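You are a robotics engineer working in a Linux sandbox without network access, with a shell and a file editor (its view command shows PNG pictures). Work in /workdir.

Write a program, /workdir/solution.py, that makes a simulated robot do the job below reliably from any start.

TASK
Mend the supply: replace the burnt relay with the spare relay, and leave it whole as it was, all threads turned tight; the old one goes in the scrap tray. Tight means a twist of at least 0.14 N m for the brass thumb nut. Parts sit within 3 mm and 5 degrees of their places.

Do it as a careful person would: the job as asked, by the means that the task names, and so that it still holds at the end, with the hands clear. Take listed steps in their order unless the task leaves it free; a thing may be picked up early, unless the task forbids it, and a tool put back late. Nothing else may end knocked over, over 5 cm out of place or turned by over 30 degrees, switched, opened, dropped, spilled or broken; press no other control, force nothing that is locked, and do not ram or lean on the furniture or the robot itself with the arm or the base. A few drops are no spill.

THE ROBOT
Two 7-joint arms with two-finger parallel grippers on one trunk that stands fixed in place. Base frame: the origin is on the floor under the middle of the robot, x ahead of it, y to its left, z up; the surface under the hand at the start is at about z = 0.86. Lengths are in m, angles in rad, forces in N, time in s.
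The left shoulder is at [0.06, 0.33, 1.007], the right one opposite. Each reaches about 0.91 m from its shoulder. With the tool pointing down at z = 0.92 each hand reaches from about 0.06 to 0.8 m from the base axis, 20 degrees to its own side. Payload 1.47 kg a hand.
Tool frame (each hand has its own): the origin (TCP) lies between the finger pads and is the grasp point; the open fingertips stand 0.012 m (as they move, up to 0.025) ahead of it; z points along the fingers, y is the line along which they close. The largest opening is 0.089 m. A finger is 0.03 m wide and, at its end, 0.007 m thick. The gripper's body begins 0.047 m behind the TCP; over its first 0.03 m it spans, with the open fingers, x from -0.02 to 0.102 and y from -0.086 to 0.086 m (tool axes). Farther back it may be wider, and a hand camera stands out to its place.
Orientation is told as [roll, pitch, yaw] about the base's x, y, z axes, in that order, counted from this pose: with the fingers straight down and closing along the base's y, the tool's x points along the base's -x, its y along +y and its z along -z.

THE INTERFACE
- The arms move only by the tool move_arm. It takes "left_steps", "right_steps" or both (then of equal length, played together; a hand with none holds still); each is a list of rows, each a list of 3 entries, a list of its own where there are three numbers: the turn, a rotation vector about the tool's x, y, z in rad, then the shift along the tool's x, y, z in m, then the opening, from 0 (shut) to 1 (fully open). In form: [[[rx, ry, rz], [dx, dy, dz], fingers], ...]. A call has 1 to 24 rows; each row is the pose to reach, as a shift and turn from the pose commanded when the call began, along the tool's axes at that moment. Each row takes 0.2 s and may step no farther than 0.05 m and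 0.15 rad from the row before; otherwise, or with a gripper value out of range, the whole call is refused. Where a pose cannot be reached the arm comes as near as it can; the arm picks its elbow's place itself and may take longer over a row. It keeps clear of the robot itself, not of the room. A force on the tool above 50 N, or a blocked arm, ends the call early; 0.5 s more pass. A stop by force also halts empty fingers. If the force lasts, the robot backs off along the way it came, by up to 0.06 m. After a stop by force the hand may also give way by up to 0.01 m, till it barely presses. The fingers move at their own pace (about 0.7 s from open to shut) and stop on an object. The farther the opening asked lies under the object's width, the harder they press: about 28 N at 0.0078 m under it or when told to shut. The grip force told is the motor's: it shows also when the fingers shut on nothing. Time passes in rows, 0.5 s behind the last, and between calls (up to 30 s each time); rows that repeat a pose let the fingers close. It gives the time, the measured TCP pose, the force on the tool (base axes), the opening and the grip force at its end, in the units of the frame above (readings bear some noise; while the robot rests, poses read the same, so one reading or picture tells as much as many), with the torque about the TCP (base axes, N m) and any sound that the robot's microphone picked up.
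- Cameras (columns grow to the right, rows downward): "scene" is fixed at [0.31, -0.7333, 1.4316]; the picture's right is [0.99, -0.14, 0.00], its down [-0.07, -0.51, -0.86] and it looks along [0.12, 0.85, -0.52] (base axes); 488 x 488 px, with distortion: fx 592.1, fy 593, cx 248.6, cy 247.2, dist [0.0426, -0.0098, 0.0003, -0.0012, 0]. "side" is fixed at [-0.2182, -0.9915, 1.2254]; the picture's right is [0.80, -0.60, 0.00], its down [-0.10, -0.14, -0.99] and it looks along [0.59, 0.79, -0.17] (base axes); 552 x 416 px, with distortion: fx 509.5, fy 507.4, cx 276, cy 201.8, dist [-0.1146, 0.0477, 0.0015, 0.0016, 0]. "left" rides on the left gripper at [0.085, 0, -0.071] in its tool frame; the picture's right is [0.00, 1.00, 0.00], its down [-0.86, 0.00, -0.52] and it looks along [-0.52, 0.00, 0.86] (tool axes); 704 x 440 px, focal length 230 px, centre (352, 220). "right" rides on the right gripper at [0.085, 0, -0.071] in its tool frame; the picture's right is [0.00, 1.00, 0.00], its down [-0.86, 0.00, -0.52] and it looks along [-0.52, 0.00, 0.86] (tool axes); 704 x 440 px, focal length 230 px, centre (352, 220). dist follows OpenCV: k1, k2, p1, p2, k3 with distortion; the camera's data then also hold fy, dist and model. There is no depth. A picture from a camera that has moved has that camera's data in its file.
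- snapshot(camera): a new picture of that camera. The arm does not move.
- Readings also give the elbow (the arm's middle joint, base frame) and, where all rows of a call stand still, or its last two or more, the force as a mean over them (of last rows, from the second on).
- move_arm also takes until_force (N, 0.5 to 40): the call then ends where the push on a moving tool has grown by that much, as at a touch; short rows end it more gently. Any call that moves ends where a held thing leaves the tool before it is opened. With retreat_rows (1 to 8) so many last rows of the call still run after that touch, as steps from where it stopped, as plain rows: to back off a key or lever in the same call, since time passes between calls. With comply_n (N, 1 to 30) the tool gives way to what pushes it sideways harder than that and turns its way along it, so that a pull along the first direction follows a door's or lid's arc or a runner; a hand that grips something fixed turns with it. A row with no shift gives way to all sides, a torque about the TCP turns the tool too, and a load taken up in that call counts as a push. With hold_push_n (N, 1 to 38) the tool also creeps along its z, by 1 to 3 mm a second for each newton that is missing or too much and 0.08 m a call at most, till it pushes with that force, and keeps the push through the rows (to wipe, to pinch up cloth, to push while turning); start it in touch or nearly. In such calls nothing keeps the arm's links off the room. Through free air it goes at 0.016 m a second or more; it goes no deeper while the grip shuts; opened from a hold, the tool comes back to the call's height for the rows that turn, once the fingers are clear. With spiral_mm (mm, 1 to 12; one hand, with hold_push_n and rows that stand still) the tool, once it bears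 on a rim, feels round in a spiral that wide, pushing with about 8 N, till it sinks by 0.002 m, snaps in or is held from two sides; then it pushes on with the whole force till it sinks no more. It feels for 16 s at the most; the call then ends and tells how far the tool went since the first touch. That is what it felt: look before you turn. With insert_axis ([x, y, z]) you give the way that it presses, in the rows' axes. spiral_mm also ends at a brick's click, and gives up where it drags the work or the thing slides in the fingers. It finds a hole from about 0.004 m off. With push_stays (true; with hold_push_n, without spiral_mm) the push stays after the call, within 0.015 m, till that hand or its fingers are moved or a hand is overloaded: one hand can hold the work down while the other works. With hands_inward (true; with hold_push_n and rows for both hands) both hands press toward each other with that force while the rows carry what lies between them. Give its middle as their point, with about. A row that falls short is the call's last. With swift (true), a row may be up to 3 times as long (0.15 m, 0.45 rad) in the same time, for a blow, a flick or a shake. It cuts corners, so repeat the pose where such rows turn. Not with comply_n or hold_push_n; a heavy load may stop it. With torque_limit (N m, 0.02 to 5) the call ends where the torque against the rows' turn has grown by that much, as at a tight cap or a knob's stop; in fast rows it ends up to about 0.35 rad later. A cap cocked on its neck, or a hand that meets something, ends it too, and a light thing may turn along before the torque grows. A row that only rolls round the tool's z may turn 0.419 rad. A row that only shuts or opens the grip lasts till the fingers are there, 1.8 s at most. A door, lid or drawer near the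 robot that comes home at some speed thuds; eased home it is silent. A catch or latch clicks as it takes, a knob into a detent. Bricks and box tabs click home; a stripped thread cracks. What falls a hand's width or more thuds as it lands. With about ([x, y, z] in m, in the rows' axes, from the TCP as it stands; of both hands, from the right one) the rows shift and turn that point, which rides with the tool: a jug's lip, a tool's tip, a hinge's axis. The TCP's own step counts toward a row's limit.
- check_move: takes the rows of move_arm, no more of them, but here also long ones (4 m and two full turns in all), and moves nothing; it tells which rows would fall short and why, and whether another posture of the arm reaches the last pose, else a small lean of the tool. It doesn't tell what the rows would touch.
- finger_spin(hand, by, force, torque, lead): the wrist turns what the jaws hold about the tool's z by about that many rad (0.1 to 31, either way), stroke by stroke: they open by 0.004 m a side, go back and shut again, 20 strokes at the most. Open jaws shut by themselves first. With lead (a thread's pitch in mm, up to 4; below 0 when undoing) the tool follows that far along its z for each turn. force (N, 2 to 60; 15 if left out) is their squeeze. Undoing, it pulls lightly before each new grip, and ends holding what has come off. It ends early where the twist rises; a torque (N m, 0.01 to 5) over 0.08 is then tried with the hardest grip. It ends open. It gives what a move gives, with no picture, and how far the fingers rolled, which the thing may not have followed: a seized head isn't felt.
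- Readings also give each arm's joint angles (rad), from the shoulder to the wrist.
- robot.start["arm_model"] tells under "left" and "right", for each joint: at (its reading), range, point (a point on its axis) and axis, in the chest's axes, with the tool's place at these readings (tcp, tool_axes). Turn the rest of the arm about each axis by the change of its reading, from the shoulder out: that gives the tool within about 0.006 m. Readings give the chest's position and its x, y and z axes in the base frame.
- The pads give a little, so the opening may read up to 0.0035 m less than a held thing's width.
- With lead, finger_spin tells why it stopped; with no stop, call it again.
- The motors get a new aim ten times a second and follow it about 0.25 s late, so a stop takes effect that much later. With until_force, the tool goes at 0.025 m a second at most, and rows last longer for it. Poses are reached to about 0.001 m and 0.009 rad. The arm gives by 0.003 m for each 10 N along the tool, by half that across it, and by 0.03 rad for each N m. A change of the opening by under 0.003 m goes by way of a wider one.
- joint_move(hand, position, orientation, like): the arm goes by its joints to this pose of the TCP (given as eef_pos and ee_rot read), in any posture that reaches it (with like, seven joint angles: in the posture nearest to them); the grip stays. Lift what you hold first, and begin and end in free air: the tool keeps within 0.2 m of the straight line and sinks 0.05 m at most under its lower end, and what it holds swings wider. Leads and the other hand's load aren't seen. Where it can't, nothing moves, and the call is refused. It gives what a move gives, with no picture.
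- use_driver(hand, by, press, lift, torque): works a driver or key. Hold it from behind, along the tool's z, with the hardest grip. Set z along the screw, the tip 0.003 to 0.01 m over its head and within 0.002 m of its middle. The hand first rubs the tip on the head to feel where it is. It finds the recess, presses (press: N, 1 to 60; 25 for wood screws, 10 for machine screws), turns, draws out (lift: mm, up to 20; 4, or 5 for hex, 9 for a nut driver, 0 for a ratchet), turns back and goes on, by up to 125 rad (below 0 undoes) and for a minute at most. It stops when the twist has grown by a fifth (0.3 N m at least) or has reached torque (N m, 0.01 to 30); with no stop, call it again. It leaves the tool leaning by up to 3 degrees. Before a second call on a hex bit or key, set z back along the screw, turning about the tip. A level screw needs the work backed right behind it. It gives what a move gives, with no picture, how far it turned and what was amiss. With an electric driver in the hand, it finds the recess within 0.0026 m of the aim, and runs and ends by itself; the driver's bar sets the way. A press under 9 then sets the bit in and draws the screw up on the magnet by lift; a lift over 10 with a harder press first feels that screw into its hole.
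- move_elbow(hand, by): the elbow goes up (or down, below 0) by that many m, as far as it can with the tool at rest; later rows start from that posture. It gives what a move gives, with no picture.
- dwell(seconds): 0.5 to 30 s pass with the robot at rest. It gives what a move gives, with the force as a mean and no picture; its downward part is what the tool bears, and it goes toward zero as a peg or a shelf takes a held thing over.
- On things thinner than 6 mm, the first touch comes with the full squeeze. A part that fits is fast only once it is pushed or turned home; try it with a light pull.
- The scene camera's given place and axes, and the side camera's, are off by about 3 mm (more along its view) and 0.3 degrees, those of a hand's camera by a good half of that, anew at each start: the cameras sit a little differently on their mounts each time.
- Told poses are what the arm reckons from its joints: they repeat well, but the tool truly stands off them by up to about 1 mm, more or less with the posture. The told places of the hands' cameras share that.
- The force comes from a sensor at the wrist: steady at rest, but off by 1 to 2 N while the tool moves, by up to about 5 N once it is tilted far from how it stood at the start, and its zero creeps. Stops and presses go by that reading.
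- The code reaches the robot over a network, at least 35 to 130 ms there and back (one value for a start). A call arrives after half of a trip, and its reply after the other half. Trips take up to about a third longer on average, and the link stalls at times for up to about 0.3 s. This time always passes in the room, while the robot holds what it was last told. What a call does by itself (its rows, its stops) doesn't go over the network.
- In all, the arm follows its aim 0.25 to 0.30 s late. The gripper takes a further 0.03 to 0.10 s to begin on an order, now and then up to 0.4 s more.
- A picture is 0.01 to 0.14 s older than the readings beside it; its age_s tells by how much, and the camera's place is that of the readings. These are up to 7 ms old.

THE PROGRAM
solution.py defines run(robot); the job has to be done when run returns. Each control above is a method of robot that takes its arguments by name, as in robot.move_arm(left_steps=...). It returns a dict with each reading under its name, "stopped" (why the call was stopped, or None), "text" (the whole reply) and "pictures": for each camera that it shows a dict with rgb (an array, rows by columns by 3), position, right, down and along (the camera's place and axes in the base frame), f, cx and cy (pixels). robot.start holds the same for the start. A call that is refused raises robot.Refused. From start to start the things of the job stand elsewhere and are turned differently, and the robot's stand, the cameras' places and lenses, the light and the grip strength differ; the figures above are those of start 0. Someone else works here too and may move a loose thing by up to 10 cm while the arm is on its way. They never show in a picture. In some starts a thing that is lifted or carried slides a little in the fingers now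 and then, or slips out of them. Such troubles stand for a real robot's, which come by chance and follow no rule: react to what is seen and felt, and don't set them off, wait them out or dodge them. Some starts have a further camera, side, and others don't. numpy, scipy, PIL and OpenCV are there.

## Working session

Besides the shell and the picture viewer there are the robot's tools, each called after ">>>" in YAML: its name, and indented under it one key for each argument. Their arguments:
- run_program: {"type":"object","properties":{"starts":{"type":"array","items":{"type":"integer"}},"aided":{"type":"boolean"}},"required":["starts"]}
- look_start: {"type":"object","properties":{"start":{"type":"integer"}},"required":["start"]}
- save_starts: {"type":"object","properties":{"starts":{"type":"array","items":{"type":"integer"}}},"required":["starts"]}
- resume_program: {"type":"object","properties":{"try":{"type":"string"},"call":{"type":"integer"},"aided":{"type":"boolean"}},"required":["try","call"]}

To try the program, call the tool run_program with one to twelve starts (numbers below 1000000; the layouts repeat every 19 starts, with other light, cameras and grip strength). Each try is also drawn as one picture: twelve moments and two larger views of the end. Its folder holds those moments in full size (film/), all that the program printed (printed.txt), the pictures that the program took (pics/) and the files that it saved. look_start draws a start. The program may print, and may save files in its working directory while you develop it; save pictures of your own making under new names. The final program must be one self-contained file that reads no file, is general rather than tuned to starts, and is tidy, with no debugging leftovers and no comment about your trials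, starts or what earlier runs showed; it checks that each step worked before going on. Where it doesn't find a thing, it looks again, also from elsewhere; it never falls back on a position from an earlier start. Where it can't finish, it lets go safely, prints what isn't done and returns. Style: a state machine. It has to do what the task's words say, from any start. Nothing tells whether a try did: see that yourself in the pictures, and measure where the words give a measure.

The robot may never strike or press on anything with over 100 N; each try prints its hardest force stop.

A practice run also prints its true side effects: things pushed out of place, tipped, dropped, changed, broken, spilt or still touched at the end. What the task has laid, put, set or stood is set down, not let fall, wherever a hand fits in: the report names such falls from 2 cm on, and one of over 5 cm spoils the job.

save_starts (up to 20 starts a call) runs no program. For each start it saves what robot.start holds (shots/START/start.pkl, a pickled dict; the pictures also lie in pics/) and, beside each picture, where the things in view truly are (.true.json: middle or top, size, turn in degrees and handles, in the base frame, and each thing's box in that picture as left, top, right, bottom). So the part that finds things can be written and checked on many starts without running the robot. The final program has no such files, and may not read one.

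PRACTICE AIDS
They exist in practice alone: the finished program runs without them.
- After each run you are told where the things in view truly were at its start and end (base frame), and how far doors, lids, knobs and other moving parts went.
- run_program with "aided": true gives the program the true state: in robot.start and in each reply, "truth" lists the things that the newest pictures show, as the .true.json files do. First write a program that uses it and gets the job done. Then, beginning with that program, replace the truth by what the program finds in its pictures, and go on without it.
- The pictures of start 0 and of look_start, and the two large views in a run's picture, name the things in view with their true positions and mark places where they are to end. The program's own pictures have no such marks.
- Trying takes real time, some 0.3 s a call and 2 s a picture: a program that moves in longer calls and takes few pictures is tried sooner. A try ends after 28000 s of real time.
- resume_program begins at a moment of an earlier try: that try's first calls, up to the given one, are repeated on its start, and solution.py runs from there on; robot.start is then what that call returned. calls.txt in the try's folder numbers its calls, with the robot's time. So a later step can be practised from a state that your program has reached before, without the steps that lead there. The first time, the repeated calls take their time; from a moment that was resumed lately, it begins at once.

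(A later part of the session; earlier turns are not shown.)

```bash
cd /workdir && cat src/c_shape.py
```

```text
# ---------------------------------------------------------------- edge models

# How the colour changes from a part's edge outward.
BRIGHTER = np.array([0.58, 0.58, 0.58])
BLUER = np.array([-0.65, -0.15, 0.80])
WARMER = np.array([0.85, 0.10, -0.50])
LESS_BLUE = np.array([0.45, 0.00, -0.90])
GREENER = np.array([-0.40, 0.80, 0.40])
UP = np.array([0.0, 0.0, 1.0])

# A point on an edge: its tangent, the normals of the two faces that meet there, the way
# out of the part, the change of colour that way, and its weight where both faces show.
Edge = namedtuple("Edge", "point tangent face_a face_b outward tone crease")
# A pose, the share of its edges that the picture bears out, how many edge points are in
# sight, and how far the place may be off in its least certain level direction.
Fit = namedtuple("Fit", "pose support seen doubt")


def rectangle(size, x=0.0, y=0.0):
    return np.array([(1, -1), (1, 1), (-1, 1), (-1, -1)]) * size[:2] / 2 + (x, y)


def circle(radius, count):
    angles = np.arange(count) * 2 * math.pi / count
    return radius * np.stack([np.cos(angles), np.sin(angles)], -1)


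def spread(start, end, spacing):
    count = max(1, round(float(np.linalg.norm(end - start)) / spacing))
    return [start + (end - start) * (k + 1) / (count + 1) for k in range(count)]


def ring(outline, z, spacing, tone, crease=0.0, facing=UP):
    """The edges round a level face: counter-clockwise for a solid, clockwise for a hole."""
    outline = np.column_stack([outline, np.full(len(outline), z)])
    edges = []
    for start, end in zip(outline, np.roll(outline, -1, 0)):
        tangent = (end - start) / np.linalg.norm(end - start)
        side = np.cross(tangent, UP)
        edges += [Edge(point, tangent, facing, side, side, tone, crease)
                  for point in spread(start, end, spacing)]
    return edges


def prism(outline, low, high, spacing, tone):
    edges = ring(outline, high, spacing, tone) + ring(outline, low, spacing, tone, facing=-UP)
    sides = [edge.outward for edge in ring(outline, low, 1.0, tone)]
    for k, corner in enumerate(outline):
        edges += [Edge(point, UP, sides[k - 1], sides[k], sides[k - 1] + sides[k], tone, 0.0)
                  for point in spread(np.append(corner, low), np.append(corner, high), spacing)]
    return edges


class Shape:
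    """The edges of a part, and a block on it that may hide some of them."""

    def __init__(self, edges, block=None):
        self.edges = Edge(*map(np.array, zip(*edges)))
        self.block = block
        self.radius = float(np.linalg.norm(self.edges.point[:, :2], axis=1).max())

    def outline(self, view, where):
        """The edges in sight: points, pixels, outward normals, tones and weights."""
        edges = self.edges
        sight = carry(inverse(where), view.camera[:3, 3]) - edges.point
        front_a, front_b = ((face * sight).sum(1) > 0 for face in (edges.face_a, edges.face_b))
        weight = np.where(front_a & front_b, edges.crease, 1.0 * (front_a | front_b))
        if self.block is not None:
            ends = (self.block[:, None] - edges.point) / np.where(sight == 0, 1e-9, sight)
            enter, leave = ends.min(0).max(1), ends.max(0).min(1)
            weight[(enter < leave) & (enter > 0)] = 0
        pixels, ahead, outside = (view.project(carry(where, edges.point + 1e-4 * step))
                                  for step in (0, edges.tangent, edges.outward))
        normals = (ahead - pixels)[:, ::-1] * (1, -1)
        normals *= np.sign((normals * (outside - pixels)).sum(1))[:, None]
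        normals /= np.linalg.norm(normals, axis=1)[:, None] + 1e-12
        keep = (weight > 0) & view.sees(pixels) & view.sees(pixels + 1.5 * normals)
        return edges.point[keep], pixels[keep], normals[keep], edges.tone[keep], weight[keep]

    def match(self, view, where, reach):
        """For each edge point the picture's own edge, within reach (pixels) across it."""
        points, pixels, normals, tones, weight = self.outline(view, where)
        steps = np.arange(-reach - 1.0, reach + 1.01, 0.5)
        across = pixels[:, None] + steps[:, None] * normals[:, None]
        along = (normals[:, ::-1] * (1, -1))[:, None]
        colours = sum(sample(view.rgb, across + k * along) for k in (-0.8, 0, 0.8)) / 3
        slope = ((colours[:, 2:] - colours[:, :-2]) * tones[:, None]).sum(2)
        slope /= colours.mean((1, 2))[:, None] + 0.25
        before, middle, after = slope[:, :-2], slope[:, 1:-1], slope[:, 2:]
        peaks = np.where((middle >= before) & (middle > after), middle, 0.0)
        best = np.argmax(peaks * np.exp(-0.5 * (steps[2:-2] / reach) ** 2), 1)
        before, middle, after, strength = (values[np.arange(len(best)), best]
                                           for values in (before, middle, after, peaks))
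        fine = (after - before) / np.maximum(2 * middle - before - after, 1e-6) / 4
        offset = steps[2:-2][best] + np.clip(fine, -0.5, 0.5)
        trust = np.clip((strength - 0.015) / 0.03, 0, 1)
        return points, pixels + offset[:, None] * normals, normals, weight, trust, offset

    def judge(self, view, where):
        points, _, normals, weight, trust, offset = self.match(view, where, 2.5)
        good = weight * trust * np.clip(2 - np.abs(offset) / 0.8, 0, 1)
        points = carry(where, points)
        gain = np.stack([((view.project(points + 1e-3 * axis) - view.project(points)) * normals).sum(1)
                         for axis in np.eye(3)[:2]], -1) / 1e-3
        firmness = np.linalg.eigvalsh(gain.T @ (gain * good[:, None]))[0]
        return Fit(where, float(good.sum() / (weight.sum() + 1e-9)), float(weight.sum()),
                   1 / math.sqrt(max(firmness, 1.0)))

    def misfit(self, view, matches, where, camera=None):
        """The weighted distances (pixels) of the model's edges from their matches."""
        points, found, normals, weight, trust, _ = matches
        error = ((view.project(carry(where, points), camera) - found) * normals).sum(1)
        return np.sqrt(weight * trust * 0.5 * np.log1p(error * error / 0.5)) * np.sign(error)

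    def fit(self, view, where, play):
        """Refine a pose.  play is how far it may be off, along and about the part's axes."""
        play, change = np.array(play, float), np.zeros(6)

        def moved(amount):
            return where @ pose(amount[:3] * play[:3], amount[3:] * play[3:])

        for reach in (3.0, 2.0, 1.5):
            matches = self.match(view, moved(change), reach)
            change = least_squares(
                lambda amount: np.append(self.misfit(view, matches, moved(amount)), amount),
                change, method="lm", max_nfev=60).x
        return self.judge(view, moved(change))

    def search(self, view, where, radius, swing):
        """The best pose on a grid of level shifts (up to radius) and turns (up to swing)."""
        step = 1.3 * view.pixel_size(where[:3, 3])
        line = np.arange(-round(radius / step), round(radius / step) + 1) * step
        shifts = np.array([(x, y, 0) for x in line for y in line if math.hypot(x, y) <= radius + step])
        turns = math.ceil(swing / min(0.12, 1.3 * step / self.radius))
        slopes = [cv2.Sobel(view.rgb, cv2.CV_32F, 1 - k, k, scale=0.125) for k in (0, 1)]
        rows, columns = view.clear.shape
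        best = (-np.inf, where)
        for turn in np.linspace(-swing, swing, 2 * turns + 1):
            turned = pose(where[:3, 3], (0, 0, turn)) @ pose(turn=turn_of(where))
            points, _, normals, tones, weight = self.outline(view, turned)
            pixels = np.round(view.project(carry(turned, points) + shifts[:, None])).astype(int)
            u, v = np.clip(pixels[..., 0], 0, columns - 1), np.clip(pixels[..., 1], 0, rows - 1)
            slope = sum((slopes[k][v, u] * tones).sum(2) * normals[:, k] for k in (0, 1))
            score = (np.tanh(slope / 0.08) * view.clear[v, u]) @ weight / (weight.sum() + 5)
            k = int(np.argmax(score))
            if score[k] > best[0]:
                best = (score[k], shifted(turned, *shifts[k]))
        return best[1]


SLOTS = [rectangle(np.array([0.003, 0.028]), side * x, y)
         for side in (-1, 1) for x in (0.02, 0.03, 0.04, 0.05) for y in (-0.036, 0.036)]
COVER_SHAPE = Shape(
    [edge for slot in SLOTS for edge in ring(slot[::-1], COVER[2], 0.0056, -BRIGHTER, 0.3)],
    block=np.array([(-0.031, -0.008, COVER[2]), (0.031, 0.008, COVER[2] + HANDLE[2] + 0.001)]))
CASE_SHAPE = Shape(
    ring(rectangle(np.array(CASE)), CASE[2], 0.005, WARMER, 0.2)
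    + ring(rectangle(np.array(CASE) - 2 * WALL)[::-1], CASE[2], 0.007, LESS_BLUE, 0.7))
SPARE_SHAPE = Shape(prism(rectangle(np.array(RELAY) - 0.0004), PINS, RELAY[2], 0.003, BLUER))
BURNT_SHAPE = Shape(prism(rectangle(np.array(RELAY) - 0.0004), PINS, RELAY[2], 0.003, BRIGHTER))
NUT_SHAPE = Shape(
    prism(circle(NUT_RADIUS - 0.0002, 28), 0.0, NUT_HEIGHT, 0.003, BLUER)
    + ring(circle(0.0028, 12)[::-1], NUT_HEIGHT, 0.003, -BRIGHTER, 1.0))
TRAY_SHAPE = Shape(ring(rectangle(np.array(TRAY)), TRAY[2], 0.006, GREENER))

# How far a pose may be off, along and about the part's axes.
ON_A_LEVEL = (0.01, 0.01, 1e-6, 1e-6, 1e-6, 0.2)
NEARLY_LEVEL = (0.01, 0.01, 0.003, 0.01, 0.01, 0.2)
ANY_WAY = (0.01, 0.01, 0.01, 0.1, 0.1, 0.2)


def calibrate(shape, views, where):
    """Where a hand's camera truly sits, from pictures of one part at several turns."""
    play = np.array([0.003] * 3 + [0.006] * 3 + [0.01, 0.01, 0.003, 0.003, 0.05])
    found = [shape.fit(view, shape.search(view, where, 0.015, 0.06), ANY_WAY) for view in views]
    matches = [(view, shape.match(view, fit.pose, 1.5))
               for view, fit in zip(views, found) if fit.support > 0.65 and fit.seen > 50]
    if len(matches) < 3:
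        return None

    def residuals(amount):
        change = amount * play
        mount, part = pose(change[:3], change[3:6]), where @ pose((*change[6:8], 0), change[8:])
        return np.concatenate([shape.misfit(view, match, part, view.told @ mount)
                               for view, match in matches] + [amount])

    result = least_squares(residuals, np.zeros(len(play)), method="lm")
    if np.sqrt(np.mean(result.fun ** 2)) > 0.4 or np.abs(result.x[:6]).max() > 3:
        return None
    return pose(*(result.x * play)[:6].reshape(2, 3))
```

```bash
cd /workdir && cat src/d_find.py
```

```text
# -------------------------------------------------------------- finding parts

AREA = ((0.15, -0.75), (0.95, 0.60))    # the part of the room that is searched


def hue(rgb):
    """Red less green and green less blue, each against the brightness."""
    total = rgb.sum(-1) / 3 + 0.08
    return (rgb[..., 0] - rgb[..., 1]) / total, (rgb[..., 1] - rgb[..., 2]) / total


def is_orange(rgb):
    red, yellow = hue(rgb)
    return (red > 0.22) & (yellow > 0.22) & (red < 2.2 * yellow) & (rgb[..., 0] > 0.25)


def is_brass(rgb):
    red, yellow = hue(rgb)
    return (yellow > 0.25) & (red < 0.9 * yellow) & (red > -0.15)


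def is_red(rgb):
    red, yellow = hue(rgb)
    return (red > 0.6) & (yellow < 0.3 * red)


def is_green(rgb):
    red, yellow = hue(rgb)
    return (red < -0.3) & (yellow > 0.05)


def is_case(rgb):
    red, yellow = hue(rgb)
    return (red < -0.12) & (red + yellow < -0.25) | is_green(rgb)


def is_charred(rgb):
    return (rgb[..., 0] < 0.42) & (rgb[..., 1] < 0.38) & ~is_red(rgb) & ~is_case(rgb)


def patches(view, colour, z, least, most, closing=1):
    """The middles and long directions of the patches of a colour, by their area in m^2."""
    grid = Grid(*AREA, 0.002)
    rgb, valid = view.from_above(grid, z)
    mask = cv2.morphologyEx((colour(rgb) & valid).astype(np.uint8), cv2.MORPH_CLOSE,
                            np.ones((closing, closing), np.uint8))
    found = []
    for outline in cv2.findContours(mask, cv2.RETR_EXTERNAL, cv2.CHAIN_APPROX_NONE)[0]:
        area = (cv2.contourArea(outline) + len(outline) / 2) * grid.step ** 2
        if least < area < most:
            box = cv2.boxPoints(cv2.minAreaRect(outline))[:, ::-1] * grid.step + grid.low
            side = max(box[1] - box[0], box[2] - box[1], key=np.linalg.norm)
            found.append((area, *box.mean(0), math.atan2(side[1], side[0])))
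    return [patch[1:] for patch in sorted(found, reverse=True)[:8]]


def slot_patterns(view, z):
    """The places where the picture looks most like the cover's slots."""
    grid = Grid(*AREA, 0.002)
    rgb, valid = view.from_above(grid, z + COVER[2])
    grey = rgb.mean(2)
    closed = cv2.morphologyEx(grey, cv2.MORPH_CLOSE, np.ones((5, 5), np.uint8))
    lines = (np.minimum((closed - grey) / (closed + 0.15), 0.2) * valid).astype(np.float32)
    patch = Grid((-0.11, -0.11), (0.111, 0.111), grid.step).points
    peaks = []
    for yaw in np.arange(0, math.pi, 0.05):
        x = np.abs(patch @ (math.cos(yaw), math.sin(yaw)))
        y = np.abs(patch @ (-math.sin(yaw), math.cos(yaw)))
        field = (x < 0.072) & (y > 0.018) & (y < 0.054)
        slots = (np.clip(1.25 - np.abs(wrap(x, 0.01)) / 0.002, 0, 1)
                 * (np.abs(x - 0.035) < 0.02) * (np.abs(y - 0.036) < 0.014))
        pattern = (slots - slots[field].mean()) * field
        score = cv2.filter2D(lines, -1, pattern.astype(np.float32))
        cell = np.unravel_index(np.argmax(score), score.shape)
        peaks.append((score[cell], *grid.points[cell], yaw))
    return [peak[1:] for peak in sorted(peaks, reverse=True)[:4]]


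class Kind:
    """How a kind of part is found: by rough hints, and then by its edges."""

    def __init__(self, shape, hints, slack, swing, support):
        self.shape, self.hints, self.slack, self.swing = shape, hints, slack, swing
        self.support = support

    def near(self, view, where, radius, swing, play=ON_A_LEVEL):
        """The part close to where it is thought to be, or None."""
        fit = self.shape.fit(view, self.shape.search(view, where, radius, swing), play)
        enough = fit.seen > 0.2 * len(self.shape.edges.point)
        return fit if enough and fit.support > self.support else None

    def anywhere(self, view, z):
        """All that looks like the part standing at this height."""
        fits = (self.near(view, level(x, y, z, yaw), self.slack, self.swing)
                for x, y, yaw in self.hints(view, z))
        return [fit for fit in fits if fit]

    def agreed(self, views, z):
        """The places at which at least two of the pictures show the part, best first."""
        found = [(fit, k) for k, view in enumerate(views) for fit in self.anywhere(view, z)]
        found.sort(key=lambda entry: entry[0].doubt / entry[0].support ** 3)
        places = []
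        for fit, _ in found:
            witnesses = {k for other, k in found if apart(other.pose, fit.pose) < 0.018}
            if len(witnesses) > 1 and all(apart(fit.pose, place) > 0.02 for place in places):
                places.append(fit.pose)
        return places


THE_COVER = Kind(COVER_SHAPE, slot_patterns, 0.006, 0.04, 0.6)
THE_CASE = Kind(CASE_SHAPE, lambda view, z: patches(view, is_case, z + 0.055, 0.008, 0.05, 7),
                0.03, 0.3, 0.6)
THE_TRAY = Kind(TRAY_SHAPE, lambda view, z: patches(view, is_red, z + 0.025, 0.005, 0.03, 3),
                0.02, 0.25, 0.5)
THE_SPARE = Kind(SPARE_SHAPE, lambda view, z: patches(view, is_orange, z + 0.024, 2e-4, 3e-3, 3),
                 0.012, math.pi / 2, 0.6)
THE_BURNT = Kind(BURNT_SHAPE, lambda view, z: patches(view, is_charred, z + 0.024, 2e-4, 3e-3, 3),
                 0.012, math.pi / 2, 0.6)
A_NUT = Kind(NUT_SHAPE, lambda view, z: patches(view, is_brass, z + 0.007, 5e-5, 1.2e-3, 3),
             0.01, 0.0, 0.5)

# How a part may have shifted between the pads.
IN_THE_FINGERS = {
    THE_COVER: ANY_WAY,
    THE_SPARE: (0.002, 0.002, 0.003, 0.03, 0.03, 0.005),
    THE_BURNT: (0.002, 0.002, 0.003, 0.03, 0.03, 0.005),
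    A_NUT: (0.002, 0.002, 0.0007, 0.005, 0.005, 1e-6),
}


class BenchMap:
    """Where the bench is bare, from all the pictures that it has been given."""

    def __init__(self):
        self.grid = Grid(*AREA, 0.004)
        self.votes = np.zeros(self.grid.shape)

    def add(self, view, supply, leftmost):
        """Count the smooth stretch of bench colour that lies round the supply."""
        rgb, valid = view.from_above(self.grid, BENCH)
        rgb = cv2.GaussianBlur(rgb, (0, 0), 0.7)
        red, yellow = hue(rgb)
        brightness = np.log(rgb.mean(2) + 0.05)
        slope = sum(np.hypot(*np.gradient(layer)) for layer in (brightness, yellow))
        plain = (valid & (np.abs(red) < 0.13) & (np.abs(yellow) < 0.2) & (slope < 0.05)
                 & (rgb.mean(2) > 0.35) & (self.grid.points[..., 1] < leftmost))
        labels, _ = ndimage.label(ndimage.binary_opening(plain, iterations=2))
        beside = gap_to(supply, CASE, self.grid.points)
        counts = np.bincount(labels[(beside > 0.02) & (beside < 0.1)], minlength=labels.max() + 1)
        bench = (counts > 150) & (np.bincount(labels.ravel()) > 600)
        bench[0] = False
        self.votes += bench[labels]

    def strike(self, place):
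        """Give up a place that turned out not to be bare."""
        self.votes[gap_to(place, (0.03, 0.03), self.grid.points) == 0] = -np.inf

    def room(self):
        """For each cell, how far it is to the nearest one that is not known to be bare."""
        cells = ndimage.distance_transform_edt(np.pad(self.votes >= 2, 1))[1:-1, 1:-1]
        return cells * self.grid.step


def gap_to(where, size, points):
    """The level distance of points from a part's footprint."""
    yaw = yaw_of(where)
    axes = np.array([(math.cos(yaw), -math.sin(yaw)), (math.sin(yaw), math.cos(yaw))])
    local = (np.asarray(points)[..., :2] - where[:2, 3]) @ axes
    return np.linalg.norm(np.maximum(np.abs(local) - np.array(size[:2]) / 2, 0), axis=-1)
```

```bash
cd /workdir && cat src/e_arm.py dev/wrap.py
```

```text
# ----------------------------------------------------------------------- arms

CARRY_HEIGHT = 1.0      # of the TCP: what the hand holds then clears all on the bench
FULL_STRETCH = 0.643    # from shoulder to wrist
EASY_STRETCH = 0.630
FULL_TWIST = 2.9        # of the wrist, counted from where the camera is on the far side
UPPER_ARM, FOREARM, WRIST_DROP, WRIST_OFFSET = 0.2977, 0.3512, 0.247, 0.076


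class Setback(Exception):
    """A step did not work out."""


class Arm:
    """One arm with its gripper and its camera."""

    def __init__(self, robot, name, readings):
        self.robot, self.name, self.readings = robot, name, readings
        self.shoulder = SHOULDER[name]
        self.opening = FULL_OPENING     # as ordered
        self.mount = None               # the camera's true place against its told one
        self.load = None                # the part in the fingers
        self.grasp = None               # the tool's pose in that part's frame
        self.parked = False

    @property
    def tool(self):
        turn = Rotation.from_euler("xyz", self.readings[f"{self.name}_ee_rot"]).as_rotvec()
        return pose(self.readings[f"{self.name}_eef_pos"], turn) @ DOWN

    @property
    def width(self):
        return self.readings[f"{self.name}_gripper_width"]

    @property
    def push(self):
        """The upward force on the tool."""
        return self.readings[f"{self.name}_ft_force"][2]

    def call(self, control, **arguments):
        try:
            reply = getattr(self.robot, control)(**arguments)
        except self.robot.Refused as refusal:
            raise Setback(f"{control} was refused: {refusal}") from refusal
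        self.readings.update(reply)
        if self.load and self.width < self.load.width(self.grasp) - 0.005:
            part = self.load
            self.unload()
            raise Setback(f"the {part.name} slipped out of the fingers")
        return reply

    def unload(self):
        """Note that the held part has left the hand, about where it was held."""
        self.load.pose, self.load.status = self.tool @ inverse(self.grasp), Status.LOOSE
        self.load = self.grasp = None

    # What the arm can reach.

    def azimuth(self, tool):
        return math.atan2(tool[1, 3] - self.shoulder[1], tool[0, 3] - self.shoulder[0])

    def twist(self, tool):
        return wrap(yaw_of(tool) - self.azimuth(tool) - math.pi)

    def with_twist(self, position, twist):
        """The pose of the tool that points down at this place, with the wrist so turned."""
        return level(*position, twist + self.azimuth(pose(position)) + math.pi) @ DOWN

    def wrist(self, tool):
        along = tool[:3, 2]
        flange = tool[:3, 3] - WRIST_DROP * along - self.shoulder
        outward = flange - (flange @ along) * along
        return flange - WRIST_OFFSET * outward / np.linalg.norm(outward)

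    def stretch(self, tool):
        return float(np.linalg.norm(self.wrist(tool)))

    def strain(self, tool):
        """How unwelcome it is to work at this pose; infinite where it cannot be done."""
        stretch = max(self.stretch(tool), self.stretch(at_height(tool, CARRY_HEIGHT)))
        crowding = tool[1, 3] * -np.sign(self.shoulder[1])      # on the other arm's side
        if not 0.3 < stretch < FULL_STRETCH or abs(self.twist(tool)) > FULL_TWIST or crowding > 0.21:
            return math.inf
        return max(0.0, stretch - EASY_STRETCH) * 200

    def within_reach(self, tool):
        """The pose, drawn in toward the shoulder as far as it has to be."""
        azimuth = self.azimuth(tool)
        while self.stretch(tool) > FULL_STRETCH:
            tool = shifted(tool, -0.002 * math.cos(azimuth), -0.002 * math.sin(azimuth))
        return tool

    def posture(self, tool):
        """Joint angles with the elbow upright, which keeps it off the wall and the other arm."""
        wrist = self.wrist(tool)
        span = min(np.linalg.norm(wrist), 0.648)
        bend = math.acos((UPPER_ARM ** 2 + FOREARM ** 2 - span ** 2) / (2 * UPPER_ARM * FOREARM))
        lift = math.acos((UPPER_ARM ** 2 + span ** 2 - FOREARM ** 2) / (2 * UPPER_ARM * span))
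        second = math.atan2(math.hypot(*wrist[:2]), wrist[2]) - lift - 0.177
        fourth = math.pi + 0.4 - bend
        last = self.twist(tool) * (1 if self.name == "left" else -1)
        return [-self.azimuth(tool), second, 0.0, fourth, 0.0, math.pi - second - fourth, last]

    # Moving.

    def play(self, steps, **options):
        """Run poses, each told in the frame of the tool as it stands."""
        rows = [[turn_of(step).tolist(), step[:3, 3].tolist(), self.opening / FULL_OPENING]
                for step in steps]
        self.parked = False
        return self.call("move_arm", **{f"{self.name}_steps": rows}, **options)

    def move(self, target, step=0.03, **options):
        """Go straight to a nearby pose."""
        change = inverse(self.tool) @ target
        shift, turn = change[:3, 3], turn_of(change)
        count = max(1, math.ceil(np.linalg.norm(shift) / step), math.ceil(np.linalg.norm(turn) / 0.12))
        count = min(count, 24)
        return self.play([pose(shift * k / count, turn * k / count)
                          for k in range(1, count + 1)], **options)

    def rise(self, height, step=0.03, **options):
        """Go up or down by so much, and leave the aim otherwise as it is."""
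        return self.move(shifted(self.tool, z=height), step, **options)

    def feel_down(self, depth, force=3.0):
        """Sink gently by this depth at the most; true if something was touched."""
        return self.rise(-depth, 0.0015, until_force=force)["stopped"] is not None

    def ease_to(self, target, tolerance=0.0004):
        """Come down onto a pose in short steps, each of which mends what is left of the error."""
        for height in (0.004, 0.002, 0.0, 0.0, 0.0):
            self.move(shifted(target, z=height), 0.015)
            turned = abs(wrap(yaw_of(self.tool) - yaw_of(target)))
            if height == 0 and apart(self.tool, target) < tolerance and turned < 10 * tolerance:
                break

    def withdraw(self):
        if self.tool[2, 3] < CARRY_HEIGHT - 0.005:
            self.move(self.within_reach(at_height(self.tool, CARRY_HEIGHT)))

    def travel(self, target):
        """Go to a pose at or above the carrying height, by legs short enough to be straight."""
        self.withdraw()
        start = self.tool
        twists = (np.clip(self.twist(start), -3.0, 3.0), np.clip(self.twist(target), -3.0, 3.0))
        distance = np.linalg.norm(target[:3, 3] - start[:3, 3])
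        if distance < 0.04 and abs(twists[1] - twists[0]) < 0.3:
            self.move(target)
        else:
            legs = max(1, math.ceil(distance / 0.15))
            for share in np.arange(1, legs + 1) / legs:
                position = start[:3, 3] + share * (target[:3, 3] - start[:3, 3])
                via = self.with_twist(position, twists[0] + share * (twists[1] - twists[0]))
                self._swing(target if share == 1 else self.within_reach(via))
        if np.linalg.norm(self.tool[:3, 3] - target[:3, 3]) > 0.01:
            raise Setback(f"the {self.name} hand did not get where it was sent")

    def _swing(self, target):
        self.parked = False
        angles = Rotation.from_matrix((target @ DOWN)[:3, :3]).as_euler("xyz")
        self.call("joint_move", hand=self.name, position=target[:3, 3].tolist(),
                  orientation=angles.tolist(), like=self.posture(target))

    def park(self):
        """Hold the hand high on its own side, looking at the bench."""
        if not self.parked:
            side = np.sign(self.shoulder[1])
            self.travel(self.with_twist((0.40, 0.34 * side, 1.27), 2.4 * side))
            self.parked = True

    def roll(self, angle, lead=0.0, **options):
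        """Turn about the tool's axis, clockwise as seen from above, and advance along it."""
        count = max(1, math.ceil(abs(angle) / 0.41))
        return self.play([pose((0, 0, lead * k / count), (0, 0, angle * k / count))
                          for k in range(1, count + 1)], **options)

    def set_fingers(self, opening):
        self.opening = min(opening, FULL_OPENING)
        self.play([np.eye(4)])

    def rest(self):
        self.call("dwell", seconds=0.5)

    # Looking.

    def view(self, picture):
        return View(picture, self.mount, self.width, self.tool)

    def look(self):
        if not self.parked:
            self.rest()
        return self.view(self.call("snapshot", camera=self.name)["pictures"][self.name])



# ===== development wrapper (not part of the final program) =====
import sys as _sys, json as _json, traceback as _tb, time as _time, pickle as _pickle
_LOG = None
def _log(*a):
    print(*a, file=_LOG, flush=True)
def _sh(T): return f"[{T[0,3]:.4f} {T[1,3]:.4f} {T[2,3]:.4f} yaw {math.degrees(yaw_of(T)):.2f} tilt {math.degrees(tilt_of(T)):.2f}]"
class _Proxy:
    def __init__(s, robot):
        s.r = robot; s.start = robot.start; s.Refused = robot.Refused; s.truth = {}; s.n = 0; s.pics = 0; s.clock = 0; s.job = None
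        s.note(robot.start)
    def note(s, r):
        seen = {}
        for t in r.get('truth') or []:
            seen.setdefault(t['name'], []).append(t)
        for name, ts in seen.items():
            if name in ('scrap', 'supply leaflet', 'black tool tray'): continue
            now = [(t['centre'], t['yaw'], t['tilt']) for t in ts]
            s.truth[name] = now
    def __getattr__(s, name):
        f = getattr(s.r, name)
        def call(**k):
            try: r = f(**k)
            except s.Refused as e:
                _log('   REFUSED', name, e); raise
            s.n += 1; s.clock = r.get('clock', s.clock); s.note(r)
            h = k.get('hand') or ('left' if 'left_steps' in k or k.get('camera') == 'left' else 'right')
            opt = {a: b for a, b in k.items() if a not in ('left_steps', 'right_steps', 'hand', 'like', 'position', 'orientation')}
            if name == 'move_arm':
                last = k[h + '_steps'][-1]; opt['n'] = len(k[h + '_steps']); opt['rz'] = round(last[0][2], 3); opt['d'] = [round(1000 * x, 1) for x in last[1]]; opt['o'] = round(last[2] * 88.8, 1)
            if name == 'snapshot':
                s.pics += 1
                _log(f"  {s.n} t={s.clock} SNAP#{s.pics} {k['camera']} truth", {a[:11]: b for a, b in s.truth.items() if any(t['name'] == a for t in r.get('truth') or [])})
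            elif name != 'dwell':
                _log(f"  {s.n} t={r['clock']} {name[:5]} {h[0]} {opt} p={r[h+'_eef_pos']} r={r[h+'_ee_rot']} F={r[h+'_ft_force']} M={r[h+'_moment']} w={r[h+'_gripper_width']} g={r[h+'_gripper_force']}" + (f" el={r['left_elbow'][1]}" if h == 'left' else ''))
            for ln in ([] if name == 'snapshot' else r['text'].split('\n')):
                if ln.strip() and not any(ln.startswith(x) for x in ('clock', 'left_', 'right_', 'chest', 'left joints', 'right joints', 'stops so far')): _log('      >', ln[:260])
            return r
        return call
def _trace(cls, name, fmt):
    f = getattr(cls, name)
    def g(*a, **k):
        r = f(*a, **k); _log('    ' + fmt(r, *a, **k)); return r
    setattr(cls, name, g)
_KN = {id(v): k for k, v in list(globals().items()) if isinstance(v, Kind)}
_run = run
def run(robot):
    global _LOG, print
    _LOG = open('log.txt', 'w'); proxy = _Proxy(robot); meta = open('views.jsonl', 'w')
    _print = print
    def print(*a, file=None, **k):
        _print(*a, file=_LOG, flush=True)
        if file is None: _print(f"t={proxy.clock}", *a)
    _near = Kind.near; depth = [0]
    def near(self, view, where, *a, **k):
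        fit = _near(self, view, where, *a, **k)
        if not depth[0]: _log('    near', _KN[id(self)], 'from', _sh(where), '->', f"{_sh(fit.pose)} s={fit.support:.2f} n={fit.seen:.0f} d={1000*fit.doubt:.2f}" if fit else 'NONE')
        return fit
    Kind.near = near
    _any = Kind.anywhere
    def anywhere(self, view, *a):
        depth[0] += 1
        try: return _any(self, view, *a)
        finally: depth[0] -= 1
    Kind.anywhere = anywhere
    _look = Arm.look
    def look(self):
        v = _look(self)
        meta.write(_json.dumps(dict(pic=proxy.pics, call=proxy.n, hand=self.name, width=self.width, tool=self.tool.tolist(), mount=None if self.mount is None else self.mount.tolist(), load=self.load and self.load.name, grasp=None if self.grasp is None else self.grasp.tolist(), truth=proxy.truth, state=proxy.state, supply=None if proxy.job.supply is None else proxy.job.supply.tolist())) + '\n'); meta.flush()
        return v
    Arm.look = look
    _trace(Workbench, 'search', lambda r, s, name, *a, **k: f"search {name} -> {_sh(r)}")
    _trace(Workbench, 'free_place', lambda r, s, part, *a: f"free_place {part.name} -> {_sh(r)}")
    _trace(Workbench, 'choose_grasp', lambda r, s, part, *a: f"grasp {part.name} {r[0].name} {_sh(r[1])}")
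    _trace(Workbench, 'look_at_load', lambda r, s, arm, *a: f"load {r} in tool {_sh(inverse(arm.grasp))}")
    _trace(Workbench, 'calibrate', lambda r, s, arm: f"mount {arm.name} {np.round(arm.mount[:3,3]*1000,2)} {np.round(turn_of(arm.mount)*1000,1)}")
    for st in State:
        if hasattr(Job, st.name.lower()):
            def mk(f, st):
                def g(self):
                    proxy.state = st.name; proxy.job = self; _log(f"=== {st.name} t={proxy.clock} call {proxy.n}"); return f(self)
                return g
            setattr(Job, st.name.lower(), mk(getattr(Job, st.name.lower()), st))
    try: _run(proxy)
    except Exception:
        _log(_tb.format_exc()); _print(_tb.format_exc()[-600:])
    _log('END', proxy.clock, proxy.truth)
    if proxy.job is not None: cv2.imwrite('map.png', (np.clip(proxy.job.map.votes, 0, 5) * 50).astype(np.uint8)[::-1, ::-1])
```

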